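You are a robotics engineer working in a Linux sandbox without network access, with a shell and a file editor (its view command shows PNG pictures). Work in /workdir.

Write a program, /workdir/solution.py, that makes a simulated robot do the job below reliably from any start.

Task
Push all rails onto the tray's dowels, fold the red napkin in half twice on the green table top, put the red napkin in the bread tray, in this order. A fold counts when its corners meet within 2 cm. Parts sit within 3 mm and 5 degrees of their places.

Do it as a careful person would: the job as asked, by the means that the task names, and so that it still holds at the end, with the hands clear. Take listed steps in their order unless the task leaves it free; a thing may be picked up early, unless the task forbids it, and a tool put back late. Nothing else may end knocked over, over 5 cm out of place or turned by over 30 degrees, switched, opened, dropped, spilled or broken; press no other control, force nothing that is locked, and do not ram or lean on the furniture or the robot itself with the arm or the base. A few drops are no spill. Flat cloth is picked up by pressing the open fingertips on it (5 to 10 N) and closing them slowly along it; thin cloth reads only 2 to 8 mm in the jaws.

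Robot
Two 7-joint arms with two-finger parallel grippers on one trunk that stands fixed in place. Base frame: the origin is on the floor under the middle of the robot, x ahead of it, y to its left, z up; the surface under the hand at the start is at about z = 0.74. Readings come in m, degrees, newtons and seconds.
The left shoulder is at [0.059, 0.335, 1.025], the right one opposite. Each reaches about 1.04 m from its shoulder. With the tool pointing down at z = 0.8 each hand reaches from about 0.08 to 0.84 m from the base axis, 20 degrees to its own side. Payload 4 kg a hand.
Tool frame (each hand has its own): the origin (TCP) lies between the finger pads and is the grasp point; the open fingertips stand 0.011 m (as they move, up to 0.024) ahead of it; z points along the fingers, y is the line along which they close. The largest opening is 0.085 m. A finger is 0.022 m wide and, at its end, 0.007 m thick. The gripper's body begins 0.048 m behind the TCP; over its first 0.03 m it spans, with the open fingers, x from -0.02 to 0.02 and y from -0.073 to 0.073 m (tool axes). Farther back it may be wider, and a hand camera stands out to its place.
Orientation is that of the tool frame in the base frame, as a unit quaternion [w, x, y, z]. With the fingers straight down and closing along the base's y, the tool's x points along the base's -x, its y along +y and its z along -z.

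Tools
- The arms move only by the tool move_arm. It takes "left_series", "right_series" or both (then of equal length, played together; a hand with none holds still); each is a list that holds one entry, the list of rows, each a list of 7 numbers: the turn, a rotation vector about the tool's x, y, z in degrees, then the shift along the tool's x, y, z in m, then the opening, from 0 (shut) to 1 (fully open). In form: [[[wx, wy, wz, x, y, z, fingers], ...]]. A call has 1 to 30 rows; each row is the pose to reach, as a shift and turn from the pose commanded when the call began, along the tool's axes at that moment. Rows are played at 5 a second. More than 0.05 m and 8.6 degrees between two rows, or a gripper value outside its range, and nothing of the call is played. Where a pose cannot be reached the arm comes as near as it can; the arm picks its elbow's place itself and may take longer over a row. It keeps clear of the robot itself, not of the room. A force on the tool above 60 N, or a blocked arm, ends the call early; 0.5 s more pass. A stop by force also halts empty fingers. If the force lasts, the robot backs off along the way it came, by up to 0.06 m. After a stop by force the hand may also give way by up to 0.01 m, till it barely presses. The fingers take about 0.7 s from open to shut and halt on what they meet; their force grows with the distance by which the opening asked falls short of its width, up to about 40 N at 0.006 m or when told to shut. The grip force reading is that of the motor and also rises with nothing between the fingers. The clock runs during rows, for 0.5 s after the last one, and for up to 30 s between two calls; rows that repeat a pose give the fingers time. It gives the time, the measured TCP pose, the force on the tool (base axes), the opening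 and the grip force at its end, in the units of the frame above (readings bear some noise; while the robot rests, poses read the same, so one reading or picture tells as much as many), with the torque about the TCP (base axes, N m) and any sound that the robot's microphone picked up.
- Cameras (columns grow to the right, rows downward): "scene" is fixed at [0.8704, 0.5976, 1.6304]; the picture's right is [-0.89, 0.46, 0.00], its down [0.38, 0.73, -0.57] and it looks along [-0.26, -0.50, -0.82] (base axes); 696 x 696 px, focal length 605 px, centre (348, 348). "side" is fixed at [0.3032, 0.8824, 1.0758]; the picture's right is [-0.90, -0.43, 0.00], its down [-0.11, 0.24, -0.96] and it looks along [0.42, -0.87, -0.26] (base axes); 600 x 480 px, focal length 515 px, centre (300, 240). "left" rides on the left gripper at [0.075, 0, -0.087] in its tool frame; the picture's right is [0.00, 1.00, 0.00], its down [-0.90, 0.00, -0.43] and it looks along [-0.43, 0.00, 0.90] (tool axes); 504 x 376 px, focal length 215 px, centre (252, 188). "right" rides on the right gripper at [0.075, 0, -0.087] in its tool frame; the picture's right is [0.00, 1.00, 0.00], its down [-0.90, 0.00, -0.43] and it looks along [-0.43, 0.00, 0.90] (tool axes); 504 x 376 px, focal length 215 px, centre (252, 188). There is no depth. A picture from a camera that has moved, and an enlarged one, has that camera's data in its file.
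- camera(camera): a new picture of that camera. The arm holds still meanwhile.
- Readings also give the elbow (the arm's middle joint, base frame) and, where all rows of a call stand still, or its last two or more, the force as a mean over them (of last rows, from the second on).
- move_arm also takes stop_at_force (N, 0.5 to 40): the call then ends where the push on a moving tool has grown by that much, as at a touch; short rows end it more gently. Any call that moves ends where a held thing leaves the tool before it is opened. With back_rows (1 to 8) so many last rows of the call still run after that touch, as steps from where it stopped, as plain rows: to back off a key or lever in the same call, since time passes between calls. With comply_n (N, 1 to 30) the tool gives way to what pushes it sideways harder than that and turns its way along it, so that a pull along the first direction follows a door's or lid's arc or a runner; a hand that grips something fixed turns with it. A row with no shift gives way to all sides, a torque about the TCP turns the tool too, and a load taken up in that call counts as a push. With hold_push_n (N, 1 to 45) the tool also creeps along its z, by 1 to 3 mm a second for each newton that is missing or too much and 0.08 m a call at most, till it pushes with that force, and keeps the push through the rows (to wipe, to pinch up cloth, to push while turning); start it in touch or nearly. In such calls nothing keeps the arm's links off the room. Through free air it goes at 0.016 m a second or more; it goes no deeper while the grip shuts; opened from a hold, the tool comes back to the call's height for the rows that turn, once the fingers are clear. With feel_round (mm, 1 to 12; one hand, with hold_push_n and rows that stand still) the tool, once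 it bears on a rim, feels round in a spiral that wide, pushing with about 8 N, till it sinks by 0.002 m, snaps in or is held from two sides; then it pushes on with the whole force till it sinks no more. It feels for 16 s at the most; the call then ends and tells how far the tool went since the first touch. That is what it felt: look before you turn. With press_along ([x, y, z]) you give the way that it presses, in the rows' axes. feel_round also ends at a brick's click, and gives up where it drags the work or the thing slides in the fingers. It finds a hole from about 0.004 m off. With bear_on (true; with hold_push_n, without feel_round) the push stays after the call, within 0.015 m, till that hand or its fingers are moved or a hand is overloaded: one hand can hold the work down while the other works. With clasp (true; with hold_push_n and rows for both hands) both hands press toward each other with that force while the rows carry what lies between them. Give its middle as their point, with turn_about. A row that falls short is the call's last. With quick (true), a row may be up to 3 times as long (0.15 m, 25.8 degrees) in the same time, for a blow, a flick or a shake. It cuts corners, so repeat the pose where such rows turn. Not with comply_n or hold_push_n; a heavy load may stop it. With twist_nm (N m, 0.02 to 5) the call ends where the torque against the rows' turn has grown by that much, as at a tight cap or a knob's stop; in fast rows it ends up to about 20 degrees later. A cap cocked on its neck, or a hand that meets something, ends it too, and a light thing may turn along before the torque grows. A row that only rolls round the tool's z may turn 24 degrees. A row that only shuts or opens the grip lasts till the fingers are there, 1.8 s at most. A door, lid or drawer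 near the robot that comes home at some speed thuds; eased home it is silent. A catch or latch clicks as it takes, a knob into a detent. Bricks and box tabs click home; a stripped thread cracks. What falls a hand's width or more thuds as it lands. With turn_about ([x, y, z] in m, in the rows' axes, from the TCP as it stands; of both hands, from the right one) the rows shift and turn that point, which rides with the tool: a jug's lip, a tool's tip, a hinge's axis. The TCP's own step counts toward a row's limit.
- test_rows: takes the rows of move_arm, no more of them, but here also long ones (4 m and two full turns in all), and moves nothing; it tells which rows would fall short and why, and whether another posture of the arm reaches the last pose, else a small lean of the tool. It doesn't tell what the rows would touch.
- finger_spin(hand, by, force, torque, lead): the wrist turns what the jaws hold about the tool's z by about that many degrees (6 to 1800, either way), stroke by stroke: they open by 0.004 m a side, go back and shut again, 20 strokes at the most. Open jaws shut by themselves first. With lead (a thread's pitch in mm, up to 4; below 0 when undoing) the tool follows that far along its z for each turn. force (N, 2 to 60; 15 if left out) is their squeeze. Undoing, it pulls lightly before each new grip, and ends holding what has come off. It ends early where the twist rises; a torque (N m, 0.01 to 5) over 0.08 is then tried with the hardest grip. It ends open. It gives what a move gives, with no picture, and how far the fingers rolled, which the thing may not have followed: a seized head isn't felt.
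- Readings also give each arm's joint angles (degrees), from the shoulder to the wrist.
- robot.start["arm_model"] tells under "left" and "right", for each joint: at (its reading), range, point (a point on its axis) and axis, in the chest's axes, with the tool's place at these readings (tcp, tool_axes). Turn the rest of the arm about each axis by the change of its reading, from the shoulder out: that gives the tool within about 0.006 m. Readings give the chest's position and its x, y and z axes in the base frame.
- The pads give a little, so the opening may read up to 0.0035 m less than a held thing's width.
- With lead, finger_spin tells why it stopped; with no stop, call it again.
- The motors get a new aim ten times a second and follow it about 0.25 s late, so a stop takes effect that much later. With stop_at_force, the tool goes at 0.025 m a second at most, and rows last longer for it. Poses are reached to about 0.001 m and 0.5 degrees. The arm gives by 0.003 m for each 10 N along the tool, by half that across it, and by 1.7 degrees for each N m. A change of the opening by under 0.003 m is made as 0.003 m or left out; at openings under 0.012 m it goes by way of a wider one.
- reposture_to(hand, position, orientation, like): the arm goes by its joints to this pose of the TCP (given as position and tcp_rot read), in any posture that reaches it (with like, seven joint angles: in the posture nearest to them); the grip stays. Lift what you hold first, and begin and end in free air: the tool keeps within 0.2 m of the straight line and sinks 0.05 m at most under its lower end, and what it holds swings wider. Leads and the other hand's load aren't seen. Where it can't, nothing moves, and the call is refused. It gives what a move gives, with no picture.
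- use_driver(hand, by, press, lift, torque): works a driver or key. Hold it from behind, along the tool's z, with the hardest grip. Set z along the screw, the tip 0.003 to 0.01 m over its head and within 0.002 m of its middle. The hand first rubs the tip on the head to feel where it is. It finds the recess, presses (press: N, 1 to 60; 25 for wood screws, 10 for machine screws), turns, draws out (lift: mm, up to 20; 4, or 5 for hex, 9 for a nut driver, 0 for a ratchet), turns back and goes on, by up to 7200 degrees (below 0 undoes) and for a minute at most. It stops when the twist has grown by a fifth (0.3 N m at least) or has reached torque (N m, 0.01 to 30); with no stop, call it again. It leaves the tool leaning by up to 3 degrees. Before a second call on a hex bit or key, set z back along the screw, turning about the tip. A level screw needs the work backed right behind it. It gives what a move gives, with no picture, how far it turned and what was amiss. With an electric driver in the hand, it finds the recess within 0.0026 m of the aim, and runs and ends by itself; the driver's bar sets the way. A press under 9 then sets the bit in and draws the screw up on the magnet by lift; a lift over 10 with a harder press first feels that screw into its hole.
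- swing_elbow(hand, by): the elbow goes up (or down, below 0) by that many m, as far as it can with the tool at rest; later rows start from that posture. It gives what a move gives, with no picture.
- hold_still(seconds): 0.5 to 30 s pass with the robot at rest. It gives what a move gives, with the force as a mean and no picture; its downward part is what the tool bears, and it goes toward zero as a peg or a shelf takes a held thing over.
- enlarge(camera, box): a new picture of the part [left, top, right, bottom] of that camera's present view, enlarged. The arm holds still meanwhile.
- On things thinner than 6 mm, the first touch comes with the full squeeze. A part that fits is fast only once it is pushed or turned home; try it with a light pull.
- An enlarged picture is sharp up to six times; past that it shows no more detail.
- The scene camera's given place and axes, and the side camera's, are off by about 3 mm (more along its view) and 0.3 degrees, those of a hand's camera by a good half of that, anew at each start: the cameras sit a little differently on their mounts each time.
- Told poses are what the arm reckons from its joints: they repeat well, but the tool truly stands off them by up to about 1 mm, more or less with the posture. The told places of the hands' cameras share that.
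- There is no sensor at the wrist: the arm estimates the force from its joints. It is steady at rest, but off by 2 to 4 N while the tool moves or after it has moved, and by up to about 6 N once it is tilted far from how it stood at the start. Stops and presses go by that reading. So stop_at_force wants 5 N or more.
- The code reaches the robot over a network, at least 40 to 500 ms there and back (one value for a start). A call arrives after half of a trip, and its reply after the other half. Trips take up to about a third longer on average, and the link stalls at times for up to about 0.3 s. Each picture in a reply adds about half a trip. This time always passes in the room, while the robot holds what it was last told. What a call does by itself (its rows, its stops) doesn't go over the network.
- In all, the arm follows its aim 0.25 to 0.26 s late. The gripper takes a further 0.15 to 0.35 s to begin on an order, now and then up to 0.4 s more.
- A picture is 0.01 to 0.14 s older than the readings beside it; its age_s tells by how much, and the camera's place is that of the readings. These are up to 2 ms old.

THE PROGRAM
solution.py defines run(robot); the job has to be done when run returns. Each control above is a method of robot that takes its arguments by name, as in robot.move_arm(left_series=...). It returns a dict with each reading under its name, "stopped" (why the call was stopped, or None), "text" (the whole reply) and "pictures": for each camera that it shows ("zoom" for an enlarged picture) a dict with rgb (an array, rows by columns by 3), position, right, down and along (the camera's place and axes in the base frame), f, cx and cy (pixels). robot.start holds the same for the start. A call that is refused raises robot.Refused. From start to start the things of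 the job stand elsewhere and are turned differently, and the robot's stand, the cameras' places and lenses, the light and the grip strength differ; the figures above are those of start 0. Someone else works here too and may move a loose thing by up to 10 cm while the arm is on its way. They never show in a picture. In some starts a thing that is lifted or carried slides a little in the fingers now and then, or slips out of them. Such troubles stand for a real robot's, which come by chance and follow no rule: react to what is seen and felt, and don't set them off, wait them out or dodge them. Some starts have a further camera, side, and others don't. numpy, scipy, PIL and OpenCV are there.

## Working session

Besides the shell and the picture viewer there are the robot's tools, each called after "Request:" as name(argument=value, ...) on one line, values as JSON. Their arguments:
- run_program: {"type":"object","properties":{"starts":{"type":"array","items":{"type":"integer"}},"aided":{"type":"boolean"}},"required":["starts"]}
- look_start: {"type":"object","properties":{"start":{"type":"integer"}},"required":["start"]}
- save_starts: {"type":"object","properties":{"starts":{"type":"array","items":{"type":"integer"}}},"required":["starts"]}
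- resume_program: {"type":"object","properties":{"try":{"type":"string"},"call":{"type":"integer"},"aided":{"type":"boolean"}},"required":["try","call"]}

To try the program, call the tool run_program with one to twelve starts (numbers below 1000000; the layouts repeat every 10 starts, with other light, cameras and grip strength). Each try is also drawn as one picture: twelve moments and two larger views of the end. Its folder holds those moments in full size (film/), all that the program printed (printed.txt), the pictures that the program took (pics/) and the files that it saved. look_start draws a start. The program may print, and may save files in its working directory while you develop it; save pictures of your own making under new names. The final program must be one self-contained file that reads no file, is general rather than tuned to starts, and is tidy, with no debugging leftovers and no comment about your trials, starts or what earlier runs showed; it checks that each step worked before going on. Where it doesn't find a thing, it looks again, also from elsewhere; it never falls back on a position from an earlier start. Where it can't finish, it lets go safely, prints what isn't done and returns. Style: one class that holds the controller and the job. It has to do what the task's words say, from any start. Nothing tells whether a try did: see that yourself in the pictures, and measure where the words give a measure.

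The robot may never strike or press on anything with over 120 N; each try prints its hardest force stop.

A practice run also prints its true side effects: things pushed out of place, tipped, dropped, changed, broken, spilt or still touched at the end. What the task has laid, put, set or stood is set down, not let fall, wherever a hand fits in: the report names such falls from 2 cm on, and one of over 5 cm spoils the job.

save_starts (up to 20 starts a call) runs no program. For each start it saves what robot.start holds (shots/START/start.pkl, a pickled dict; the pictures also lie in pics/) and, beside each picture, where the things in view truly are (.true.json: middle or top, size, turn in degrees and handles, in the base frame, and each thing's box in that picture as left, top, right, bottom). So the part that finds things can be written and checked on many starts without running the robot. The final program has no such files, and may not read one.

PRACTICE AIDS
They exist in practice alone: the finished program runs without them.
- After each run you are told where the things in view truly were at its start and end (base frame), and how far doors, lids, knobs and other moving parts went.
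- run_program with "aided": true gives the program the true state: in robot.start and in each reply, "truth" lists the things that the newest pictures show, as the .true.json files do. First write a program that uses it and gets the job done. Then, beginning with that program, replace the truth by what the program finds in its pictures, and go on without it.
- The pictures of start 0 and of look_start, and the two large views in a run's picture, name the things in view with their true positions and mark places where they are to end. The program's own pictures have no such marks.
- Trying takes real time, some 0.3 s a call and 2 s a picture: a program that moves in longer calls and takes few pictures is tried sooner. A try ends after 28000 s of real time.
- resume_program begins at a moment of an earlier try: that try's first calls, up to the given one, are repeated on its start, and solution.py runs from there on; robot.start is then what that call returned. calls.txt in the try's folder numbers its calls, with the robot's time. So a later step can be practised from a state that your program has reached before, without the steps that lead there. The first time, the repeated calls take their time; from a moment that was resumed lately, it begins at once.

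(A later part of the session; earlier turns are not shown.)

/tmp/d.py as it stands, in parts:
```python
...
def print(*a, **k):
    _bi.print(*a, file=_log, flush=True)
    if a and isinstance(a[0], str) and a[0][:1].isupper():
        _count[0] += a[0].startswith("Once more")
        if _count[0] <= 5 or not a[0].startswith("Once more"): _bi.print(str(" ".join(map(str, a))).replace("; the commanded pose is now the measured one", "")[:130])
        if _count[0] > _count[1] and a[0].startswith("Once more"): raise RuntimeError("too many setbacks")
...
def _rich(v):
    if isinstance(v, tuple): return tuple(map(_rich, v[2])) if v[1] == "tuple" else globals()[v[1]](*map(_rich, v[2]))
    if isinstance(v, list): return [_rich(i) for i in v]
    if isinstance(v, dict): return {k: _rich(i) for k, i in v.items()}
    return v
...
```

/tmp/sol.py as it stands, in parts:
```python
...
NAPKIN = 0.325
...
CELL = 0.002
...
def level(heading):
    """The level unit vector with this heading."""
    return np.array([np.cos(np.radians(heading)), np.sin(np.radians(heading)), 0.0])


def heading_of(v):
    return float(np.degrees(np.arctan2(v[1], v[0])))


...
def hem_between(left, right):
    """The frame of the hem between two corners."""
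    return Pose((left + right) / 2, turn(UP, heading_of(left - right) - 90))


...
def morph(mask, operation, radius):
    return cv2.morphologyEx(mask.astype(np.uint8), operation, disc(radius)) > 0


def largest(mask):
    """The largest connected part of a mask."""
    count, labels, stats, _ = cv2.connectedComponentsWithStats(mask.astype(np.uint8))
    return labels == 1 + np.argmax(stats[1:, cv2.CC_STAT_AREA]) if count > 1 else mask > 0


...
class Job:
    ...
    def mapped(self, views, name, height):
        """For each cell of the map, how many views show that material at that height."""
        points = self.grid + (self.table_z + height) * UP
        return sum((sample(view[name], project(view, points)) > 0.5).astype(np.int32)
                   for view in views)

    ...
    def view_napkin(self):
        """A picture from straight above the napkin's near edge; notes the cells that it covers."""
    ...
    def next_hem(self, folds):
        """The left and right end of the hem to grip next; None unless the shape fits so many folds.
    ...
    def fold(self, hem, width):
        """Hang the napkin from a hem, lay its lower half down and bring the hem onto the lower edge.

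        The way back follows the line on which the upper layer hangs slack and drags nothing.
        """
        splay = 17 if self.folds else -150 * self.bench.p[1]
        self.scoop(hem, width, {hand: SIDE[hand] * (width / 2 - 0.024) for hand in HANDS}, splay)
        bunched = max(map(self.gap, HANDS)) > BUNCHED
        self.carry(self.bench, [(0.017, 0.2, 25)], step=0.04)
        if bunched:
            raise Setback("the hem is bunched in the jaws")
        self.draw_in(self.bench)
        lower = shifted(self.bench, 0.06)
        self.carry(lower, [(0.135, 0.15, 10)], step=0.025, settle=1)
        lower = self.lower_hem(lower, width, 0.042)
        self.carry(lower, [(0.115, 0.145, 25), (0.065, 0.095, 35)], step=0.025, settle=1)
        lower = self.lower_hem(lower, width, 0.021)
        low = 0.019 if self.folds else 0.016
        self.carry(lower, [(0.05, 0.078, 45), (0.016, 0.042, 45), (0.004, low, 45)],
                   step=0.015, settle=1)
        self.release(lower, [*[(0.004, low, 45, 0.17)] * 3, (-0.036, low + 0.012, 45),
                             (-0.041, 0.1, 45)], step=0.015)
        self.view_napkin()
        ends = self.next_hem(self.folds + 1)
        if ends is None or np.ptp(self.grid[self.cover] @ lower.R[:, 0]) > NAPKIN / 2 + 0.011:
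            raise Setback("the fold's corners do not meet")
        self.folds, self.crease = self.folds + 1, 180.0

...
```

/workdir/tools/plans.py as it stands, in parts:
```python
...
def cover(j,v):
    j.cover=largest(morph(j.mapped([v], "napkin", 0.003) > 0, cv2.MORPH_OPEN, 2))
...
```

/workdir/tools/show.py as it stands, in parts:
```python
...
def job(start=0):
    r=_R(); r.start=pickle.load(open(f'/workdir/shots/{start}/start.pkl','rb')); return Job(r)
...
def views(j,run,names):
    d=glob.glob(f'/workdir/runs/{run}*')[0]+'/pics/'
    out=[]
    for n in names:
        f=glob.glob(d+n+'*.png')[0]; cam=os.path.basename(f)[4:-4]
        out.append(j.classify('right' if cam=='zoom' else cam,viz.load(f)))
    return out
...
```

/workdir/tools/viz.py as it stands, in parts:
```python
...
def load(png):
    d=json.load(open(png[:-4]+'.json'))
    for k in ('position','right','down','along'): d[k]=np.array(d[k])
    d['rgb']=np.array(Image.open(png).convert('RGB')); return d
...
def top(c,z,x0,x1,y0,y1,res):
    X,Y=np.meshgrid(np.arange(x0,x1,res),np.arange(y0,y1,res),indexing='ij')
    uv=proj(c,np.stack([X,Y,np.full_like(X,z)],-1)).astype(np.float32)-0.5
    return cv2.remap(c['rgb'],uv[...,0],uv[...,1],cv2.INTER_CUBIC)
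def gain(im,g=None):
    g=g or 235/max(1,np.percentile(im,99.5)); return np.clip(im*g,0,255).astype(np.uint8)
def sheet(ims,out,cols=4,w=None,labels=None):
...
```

View /tmp/m.png

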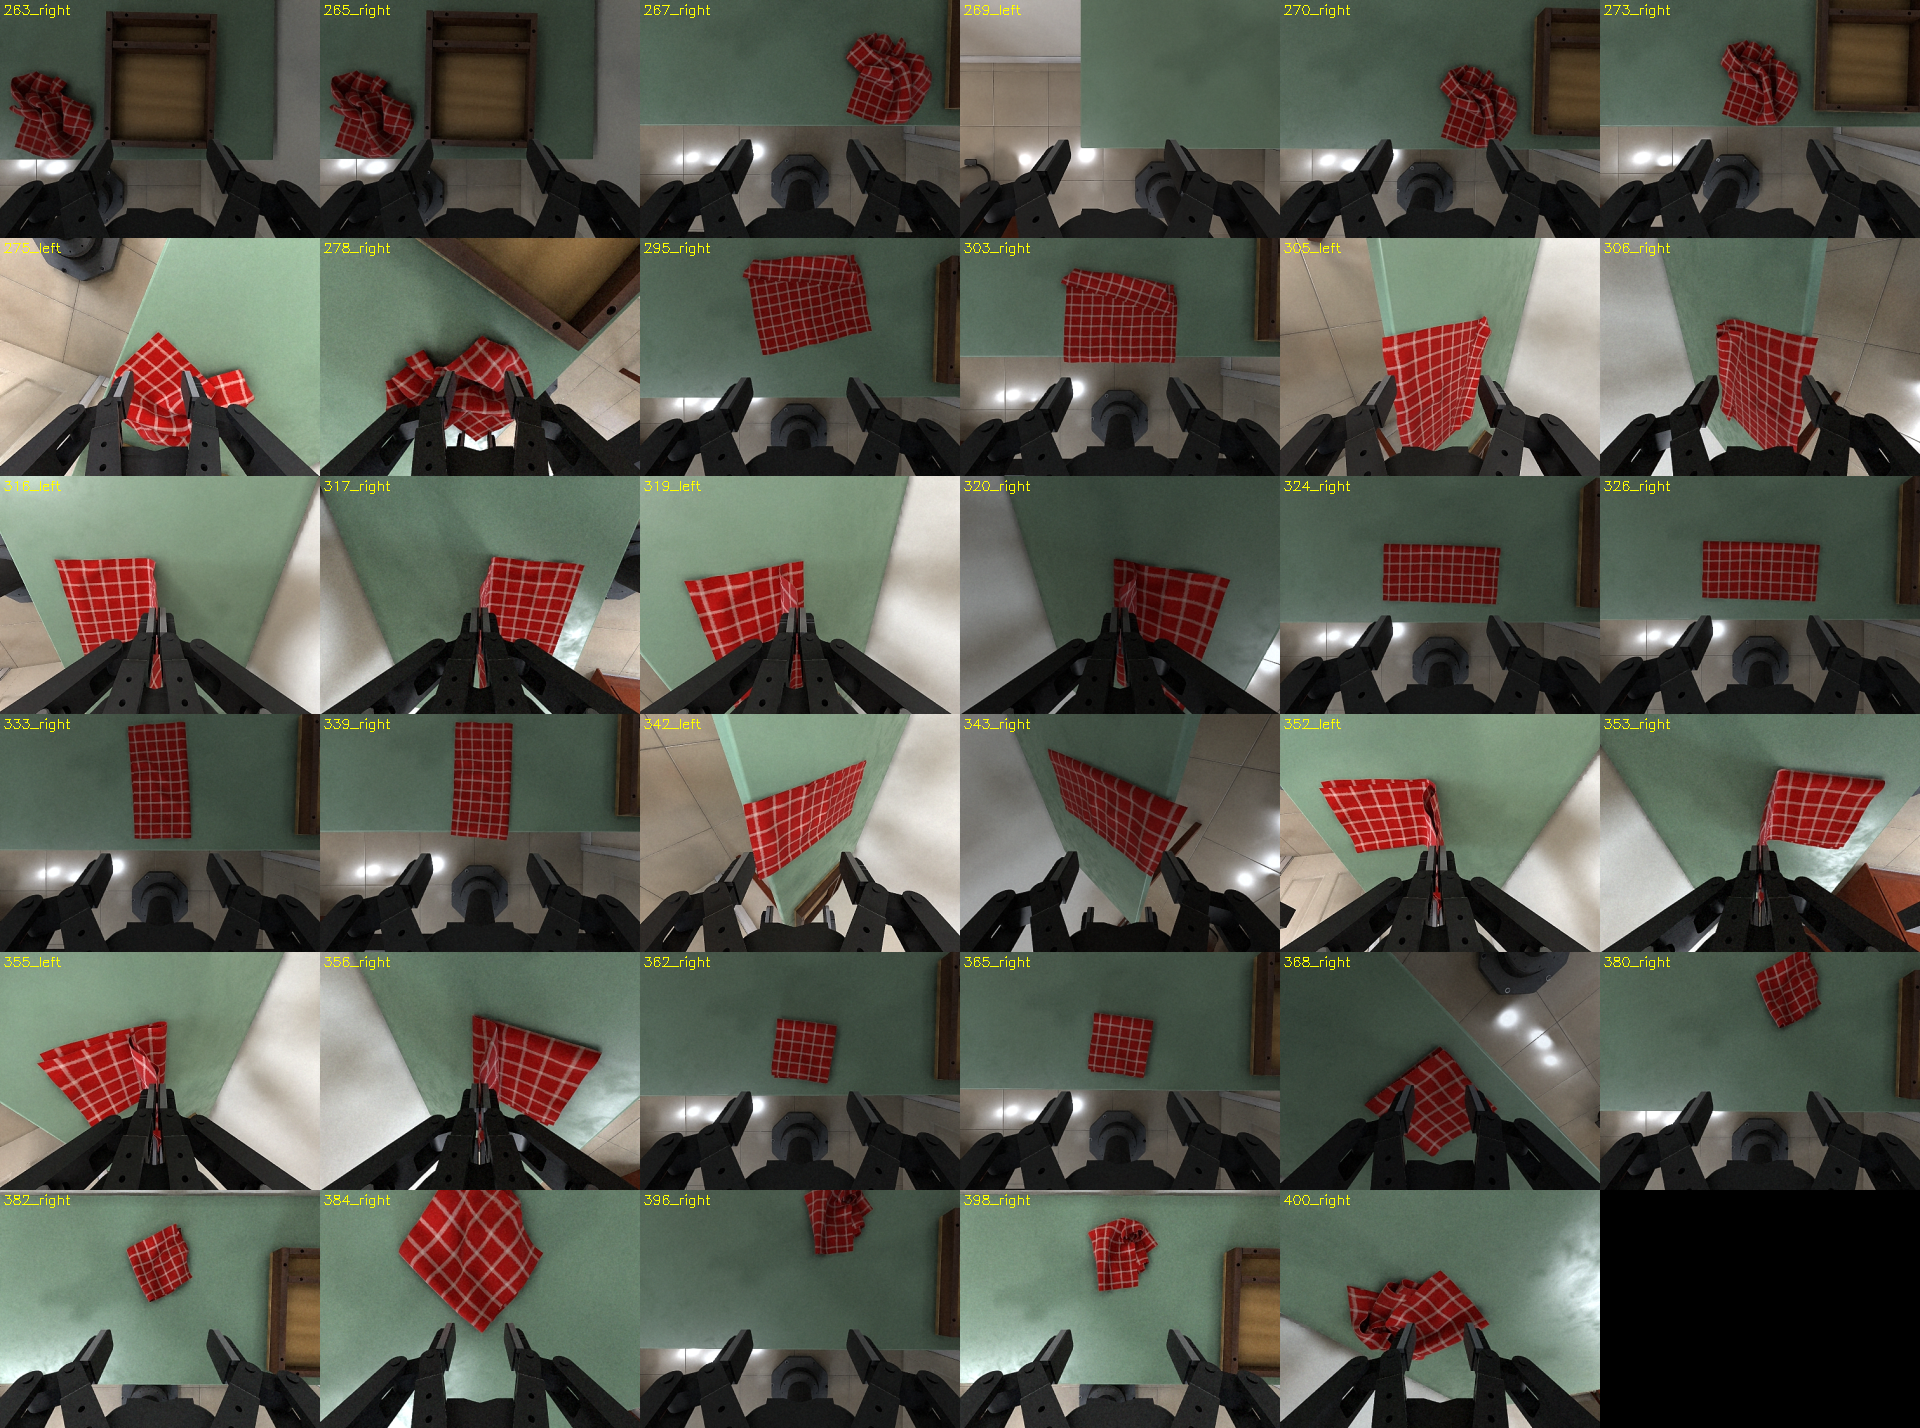

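```bash
cd /workdir; cat > /tmp/p1.py <<'E'
import sys; sys.path.insert(0,'/workdir/tools')
from show import *
j=job(0); j.table[:]=True
ims=[];lab=[]
for run,n in (('092_start314','326'),('092_start314','333'),('092_start314','339'),('092_start314','362'),('092_start314','365')):
    v,=views(j,run,[n]); v['gripper']=np.zeros(v['light'].shape,bool)
    c=largest(morph(j.mapped([v],'napkin',0.003)>0,cv2.MORPH_OPEN,2)); P=j.grid[c][:,:2]
    r=cv2.minAreaRect(np.float32(P)); print(run,n,np.round(r[1],4),round(r[2],1),'fill %.2f'%(c.sum()*CELL**2/np.prod(r[1])),[(a,round(np.ptp(P@level(a)[:2]),3)) for a in range(-12,5,2)])
    x0,y0=P[:,0].mean()-.18,P[:,1].mean()-.18
    ims.append(np.ascontiguousarray(viz.gain(viz.top(v,0.743,x0,x0+.36,y0,y0+.36,0.0006)))[::-1,::-1]); lab.append(n)
ims.append(cv2.resize(viz.gain(viz.load('runs/092_start314/pics/355_left.png')['rgb'])[60:260,50:300],(600,600))); lab.append('355')
viz.sheet(ims,'/tmp/m.png',3,None,lab)
E
python3 /tmp/p1.py
```

```text
092_start314 326 [0.3245 0.1602] 88.7 fill 0.98 [(-12, np.float64(0.209)), (-10, np.float64(0.199)), (-8, np.float64(0.189)), (-6, np.float64(0.179)), (-4, np.float64(0.17)), (-2, np.float64(0.161)), (0, np.float64(0.166)), (2, np.float64(0.176)), (4, np.float64(0.187))]
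092_start314 333 [0.3238 0.1603] 3.4 fill 0.97 [(-12, np.float64(0.342)), (-10, np.float64(0.34)), (-8, np.float64(0.337)), (-6, np.float64(0.334)), (-4, np.float64(0.33)), (-2, np.float64(0.326)), (0, np.float64(0.322)), (2, np.float64(0.323)), (4, np.float64(0.325))]
092_start314 339 [0.1614 0.3281] 88.0 fill 0.96 [(-12, np.float64(0.338)), (-10, np.float64(0.335)), (-8, np.float64(0.332)), (-6, np.float64(0.329)), (-4, np.float64(0.328)), (-2, np.float64(0.328)), (0, np.float64(0.33)), (2, np.float64(0.334)), (4, np.float64(0.337))]
092_start314 362 [0.1667 0.165 ] 82.9 fill 0.95 [(-12, np.float64(0.175)), (-10, np.float64(0.171)), (-8, np.float64(0.167)), (-6, np.float64(0.165)), (-4, np.float64(0.17)), (-2, np.float64(0.174)), (0, np.float64(0.178)), (2, np.float64(0.182)), (4, np.float64(0.187))]
092_start314 365 [0.1675 0.1651] 83.5 fill 0.95 [(-12, np.float64(0.175)), (-10, np.float64(0.171)), (-8, np.float64(0.166)), (-6, np.float64(0.166)), (-4, np.float64(0.169)), (-2, np.float64(0.174)), (0, np.float64(0.178)), (2, np.float64(0.182)), (4, np.float64(0.187))]
```

View /tmp/m.png

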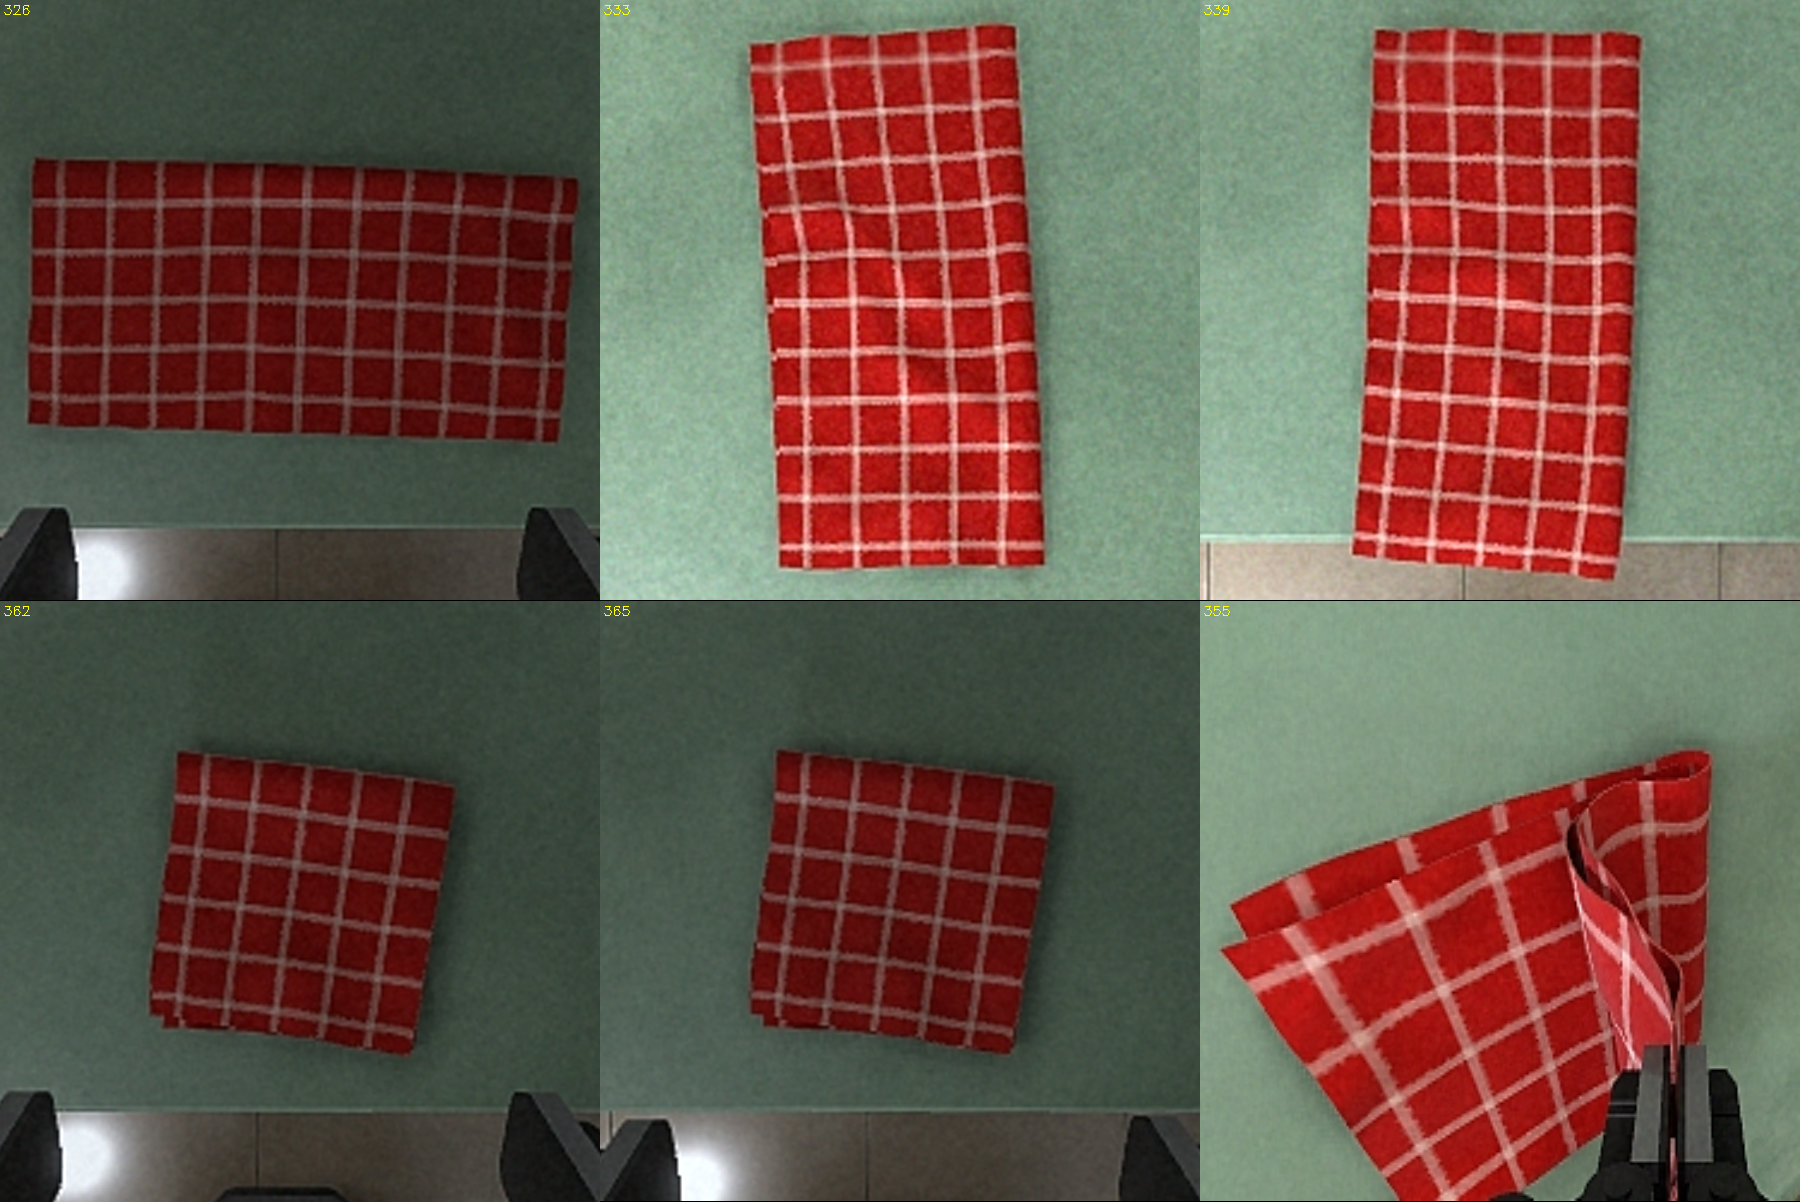

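```bash
cd /workdir; cat > /tmp/p2.py <<'E'
import sys,re,glob,os; sys.path.insert(0,'/workdir/tools')
from show import *
import sol,zlib
j=job(0); rows=[]
for d in sorted(sum([glob.glob(f'/workdir/runs/{r}_*') for r in ('052','056','064','076','081','084','091')],[])):
    if not os.path.exists(d+'/state.pkl'): continue
    L=[l for l in open(d+'/log.txt') if 'swivel' not in l]; S=pickle.load(open(d+'/state.pkl','rb')); low=[]
    for i,l in enumerate(L):
        mm=re.search(r'lower corner \(\[ *([0-9.]+) +(-?[0-9.]+)',l)
        if mm: low.append([float(mm[1]),float(mm[2]),0])
        m=re.match(r'  < view_napkin.*call (\d+)',l)
        if m and int(m[1]) in S and 'napkin' in L[i+2] and len(low)>1:
            folds=int(L[i+1].split()[-1]); c=np.array(eval(re.search(r'napkin (\[\[.*\]\])',L[i+2])[1]),float)
            D=np.sort(np.linalg.norm(c[:,None]-c,axis=-1)[np.triu_indices(4,1)])
            j.cover=sol._rich(pickle.loads(zlib.decompress(S[int(m[1])])))['cover']; P=j.grid[j.cover]
            lower=hem_between(np.array(low[-2]),np.array(low[-1])); a=heading_of(lower.R[:,0])
            own=min(np.ptp(P@level(a+s)) for s in range(-8,9)); wide=min(np.ptp(P@level(a+90+s)) for s in range(-8,9))
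            rows.append((folds,D[1] if folds==0 else D[-1],1000*np.ptp(P@lower.R[:,0]),1000*own,1000*wide,os.path.basename(d)))
for f in (0,1):
    R=sorted([r for r in rows if r[0]==f],key=lambda r:-r[1]); print('fold',f+1,len(R))
    for r in R[:9]: print('  true %.0f old %.0f own %.0f wide %.0f %s'%r[1:])
    print('  by own:'); 
    for r in sorted(R,key=lambda r:-r[3])[:7]: print('  true %.0f old %.0f own %.0f wide %.0f %s'%r[1:])
    A=np.array([r[1:5] for r in R]); print('  median',np.median(A,0).round(),'p95',np.percentile(A,95,axis=0).round())
E
python3 /tmp/p2.py
```

```text
fold 1 65
  true 19 old 170 own 164 wide 332 091_start140
  true 15 old 164 own 163 wide 330 091_start144
  true 13 old 162 own 162 wide 328 064_start74
  true 12 old 163 own 163 wide 326 091_start159
  true 12 old 163 own 163 wide 329 091_start144
  true 10 old 163 own 161 wide 326 091_start154
  true 10 old 161 own 161 wide 329 056_start52
  true 9 old 161 own 161 wide 326 091_start145
  true 8 old 158 own 158 wide 325 064_start68
  by own:
  true 19 old 170 own 164 wide 332 091_start140
  true 15 old 164 own 163 wide 330 091_start144
  true 2 old 163 own 163 wide 324 084_start128
  true 12 old 163 own 163 wide 326 091_start159
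  true 4 old 163 own 163 wide 323 056_start55
  true 12 old 163 own 163 wide 329 091_start144
  true 3 old 163 own 163 wide 325 052_start41
  median [  4. 161. 161. 324.] p95 [ 12. 164. 163. 329.]
fold 2 59
  true 20 old 166 own 165 wide 167 091_start144
  true 16 old 165 own 163 wide 167 064_start94
  true 14 old 163 own 163 wide 168 081_start104
  true 14 old 162 own 162 wide 164 091_start154
  true 13 old 166 own 164 wide 166 064_start66
  true 13 old 164 own 164 wide 166 084_start123
  true 13 old 169 own 166 wide 165 056_start53
  true 13 old 167 own 163 wide 164 084_start134
  true 13 old 167 own 165 wide 165 056_start55
  by own:
  true 10 old 167 own 166 wide 166 084_start128
  true 13 old 169 own 166 wide 165 056_start53
  true 13 old 167 own 165 wide 165 056_start55
  true 20 old 166 own 165 wide 167 091_start144
  true 9 old 165 own 165 wide 165 081_start106
  true 11 old 166 own 165 wide 166 056_start59
  true 12 old 165 own 165 wide 163 091_start145
  median [  9. 164. 164. 165.] p95 [ 14. 167. 165. 167.]
```

```bash
cd /workdir; python3 - <<'E'
import sys; sys.path.insert(0,'/workdir/tools')
from viz import *
L=[('303',n) for n in ('240_right','248_right','261_left','262_right','265_left','266_right')]+[('319',n) for n in ('269_right','278_right','299_right','307_right','309_left','310_right')]+[('308',n) for n in ('302_right','304_right','311_right','318_right','325_right','332_right')]
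sheet([gain(load(f'runs/092_start{s}/pics/{n}.png')['rgb'])[0:300,50:450] for s,n in L],'/tmp/m.png',6,330,[s+' '+n for s,n in L])
E
```

```text
(no output)
```

View /tmp/m.png

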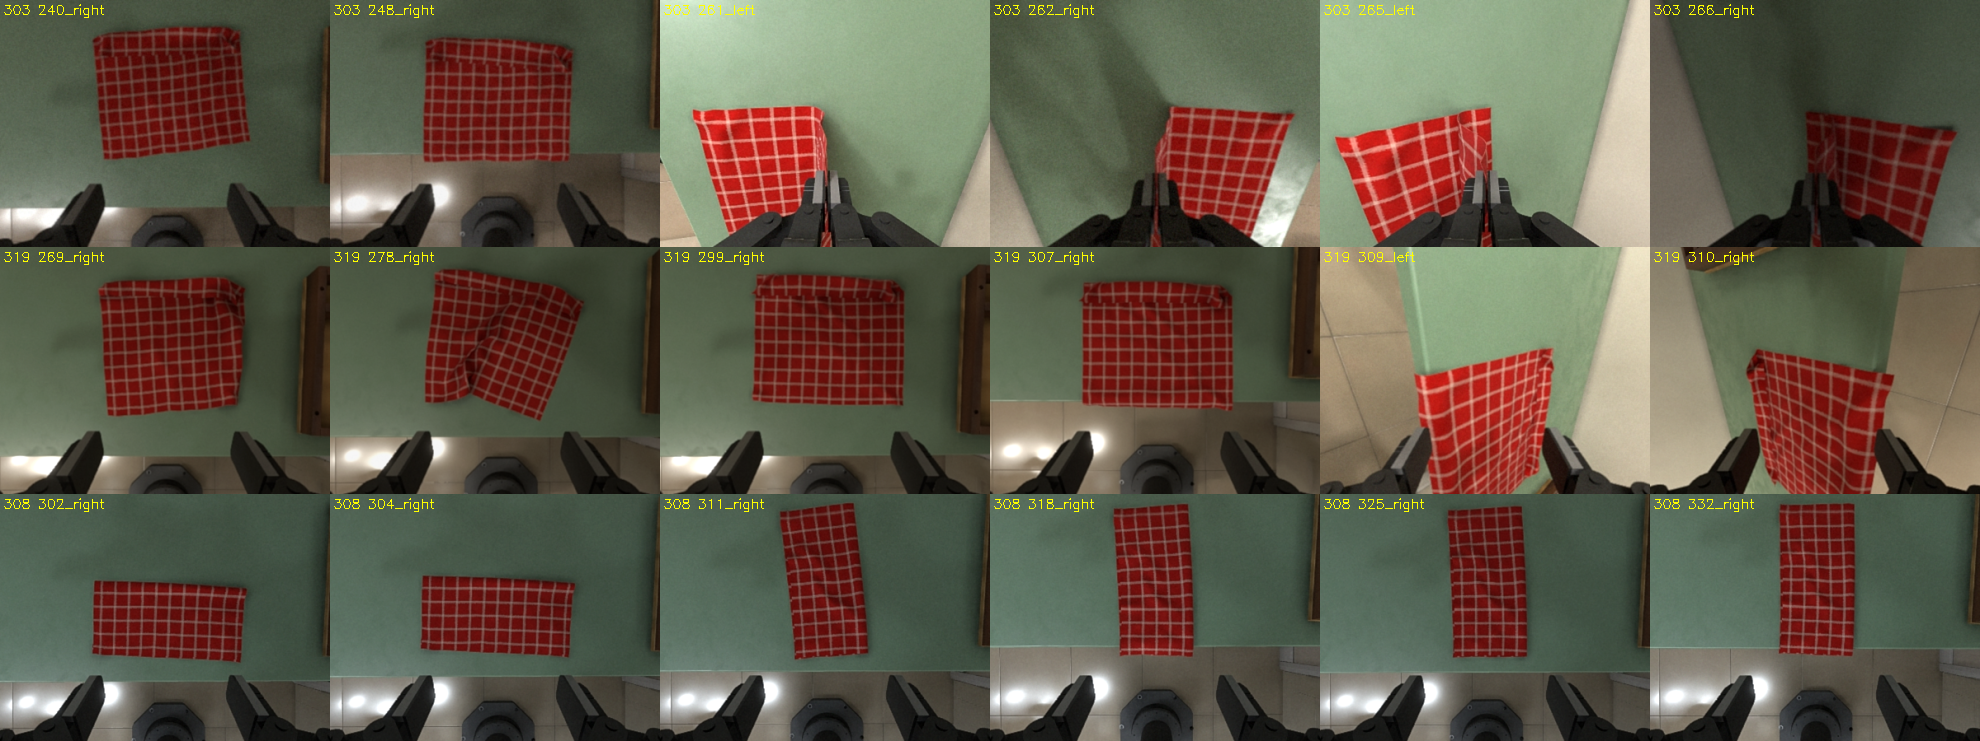

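```bash
cd /workdir; python3 - <<'E'
import sys; sys.path.insert(0,'/workdir/tools')
from viz import *
L=[('303',n) for n in ('272_right','280_right','287_right','300_left','301_right','310_right','312_right','318_right','331_left','332_right','340_right','350_right')]
sheet([gain(load(f'runs/092_start{s}/pics/{n}.png')['rgb'])[0:300,50:450] for s,n in L],'/tmp/m.png',4,480,[s+' '+n for s,n in L])
E
ls runs/092_start300/pics | head -70 | tr '\n' ' '; cat runs/092_start300/pics/$(ls runs/092_start300/pics | grep json | sed -n 9p) | head -30
```

```text
000_left.json 000_left.png 000_right.json 000_right.png 000_scene.json 000_scene.png 000_side.json 000_side.png 004_zoom.json 004_zoom.png 005_zoom.json 005_zoom.png 006_left.json 006_left.png 007_right.json 007_right.png 008_scene.json 008_scene.png 010_right.json 010_right.png 013_right.json 013_right.png 015_right.json 015_right.png 018_right.json 018_right.png 027_right.json 027_right.png 030_left.json 030_left.png 031_right.json 031_right.png 032_scene.json 032_scene.png 034_right.json 034_right.png 039_zoom.json 039_zoom.png 045_right.json 045_right.png 047_left.json 047_left.png 048_right.json 048_right.png 049_scene.json 049_scene.png 053_right.json 053_right.png 065_right.json 065_right.png 068_left.json 068_left.png 069_right.json 069_right.png 070_scene.json 070_scene.png 072_right.json 072_right.png 077_zoom.json 077_zoom.png 080_zoom.json 080_zoom.png 081_right.json 081_right.png 093_right.json 093_right.png 096_left.json 096_left.png 097_right.json 097_right.png {"position": [0.3246, 0.7131, 1.7189], "right": [-0.8985, -0.439, 0.0], "down": [-0.3271, 0.6694, -0.667], "along": [0.2928, -0.5993, -0.745], "f": 741.5, "cx": 348.0, "cy": 348.0, "age_s": 0.063}
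```

View /tmp/m.png

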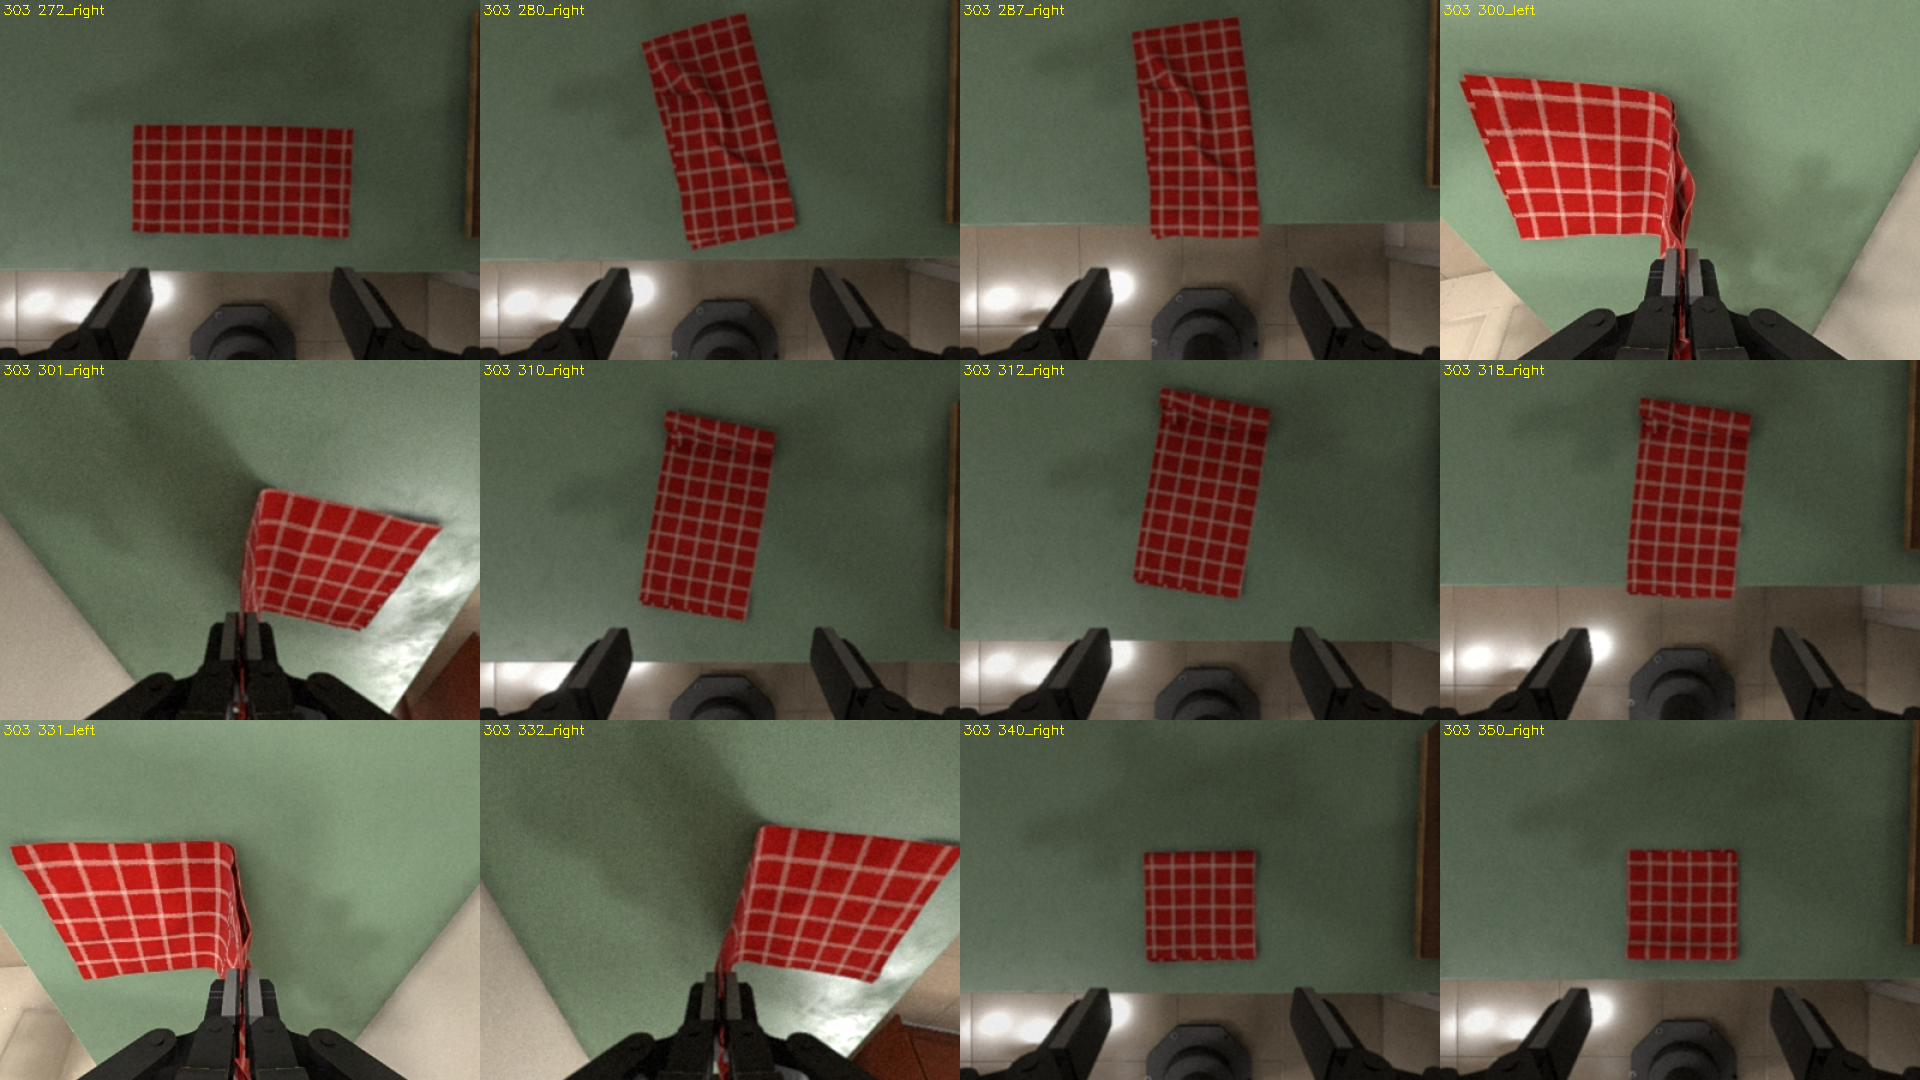

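```bash
cd /workdir; python3 - <<'E'
p='src/e_cloth.py'; s=open(p).read()
old='''        ends = self.next_hem(self.folds + 1)
        if ends is None or np.ptp(self.grid[self.cover] @ lower.R[:, 0]) > NAPKIN / 2 + 0.011:
'''
new='''        depth = min(np.ptp(self.grid[self.cover] @ lower.R @ level(skew)) for skew in range(-8, 9))
        if self.next_hem(self.folds + 1) is None or depth > NAPKIN / 2 + 0.009:
'''
assert old in s; open(p,'w').write(s.replace(old,new))
E
tools/build.sh "" /tmp/sol.py; cat > /tmp/p3.py <<'E'
import sys; sys.path.insert(0,'/workdir/tools')
from show import *
j=job(0); j.table[:]=True
for d in sorted(glob.glob('/workdir/runs/092_*')+glob.glob('/workdir/runs/085_*')):
    run=os.path.basename(d); fs=[os.path.basename(f)[:-4] for f in sorted(glob.glob(d+'/pics/*.png'))]; out=[]
    for i in range(4,len(fs)):
        n=[int(f[:3]) for f in fs[i-4:i+1]]
        if [f[4:] for f in fs[i-4:i]]==['left','right']*2 and n[1]-n[0]==1==n[3]-n[2] and n[2]-n[1]<5 and n[0]>150 and fs[i][4:]!='scene':
            v,=views(j,run,[fs[i]]); j.cover=largest(morph(j.mapped([v],'napkin',0.003)>0,cv2.MORPH_OPEN,2))
            if j.cover.sum()>1000: out.append('%.0f%s'%(1000*min(np.ptp(j.grid[j.cover]@np.eye(3)@level(s)) for s in range(-8,9)),'s' if j.next_hem(1) else 'p' if j.next_hem(2) else '?'))
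    print(run,out)
E
python3 /tmp/p3.py; tools/build.sh ""; awk 'length>105' solution.py | wc -l; diff solution_092.py solution.py; grep -n "open(\|import \|print(" solution.py
```

```text
085_start200 ['160s', '162p']
085_start201 ['160s', '163p']
085_start202 ['160s', '161p']
085_start203 ['158s', '163p']
085_start204 ['163s', '164p']
085_start205 ['164s', '163p']
085_start206 ['160s', '165p']
085_start207 ['161s', '163p']
085_start208 ['161s', '163p']
085_start209 ['164s', '166p']
085_start214 ['164s', '162p']
085_start219 ['162s', '163p']
092_start300 ['161s', '165p']
092_start301 ['158s', '163p']
092_start302 ['162s', '165p']
092_start303 ['162s', '162p']
092_start304 ['163s', '165p']
092_start305 ['162s', '162p']
092_start306 ['164s', '164p']
092_start307 ['160s', '162p']
092_start308 ['162s', '160p']
092_start309 ['160s', '162p']
092_start314 ['160s', '165p', '162s', '165p']
092_start319 ['163s', '167p']
0
1575,1576c1575,1576
<         ends = self.next_hem(self.folds + 1)
<         if ends is None or np.ptp(self.grid[self.cover] @ lower.R[:, 0]) > NAPKIN / 2 + 0.011:
---
>         depth = min(np.ptp(self.grid[self.cover] @ lower.R @ level(skew)) for skew in range(-8, 9))
>         if self.next_hem(self.folds + 1) is None or depth > NAPKIN / 2 + 0.009:
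2:from collections import namedtuple
3:from contextlib import suppress
4:from itertools import combinations, permutations
6:import cv2
7:import numpy as np
8:from scipy.ndimage import uniform_filter1d
9:from scipy.spatial.transform import Rotation
168:def footprint(pose, length, width):
476:            area = footprint(pose, *sizes[name])
479:                taken |= footprint(pose, sizes[name][0], sizes[name][1] + 0.008)
640:        inner, outer, around = (footprint(self.tray, *TRAY_SIZE[:2] + 2 * margin)
676:                print("Looking again:", setback)
783:        rail &= morph(self.table | footprint(self.tray, *TRAY_SIZE[:2]), cv2.MORPH_DILATE, 4)
1129:                print("Once more:", setback)
1254:            if self.half_open():
1262:    def half_open(self):
1265:    def lies_open(self, view):
1310:            self.folds = 0 if self.lies_open(view) else None
1490:        if len(corners) != 1 or not self.half_open():
1675:                if (self.cover & footprint(self.tray, *TRAY_SIZE[:2])).any():
1685:                print("Once more:", setback)
1705:                print("While letting go:", setback)
1715:            print("The rails are on their dowels, and the folded napkin lies in the tray.")
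1717:            print("Stopped, since %s. Not done: %s." % (setback, "; ".join(name for name, _ in steps)))
```

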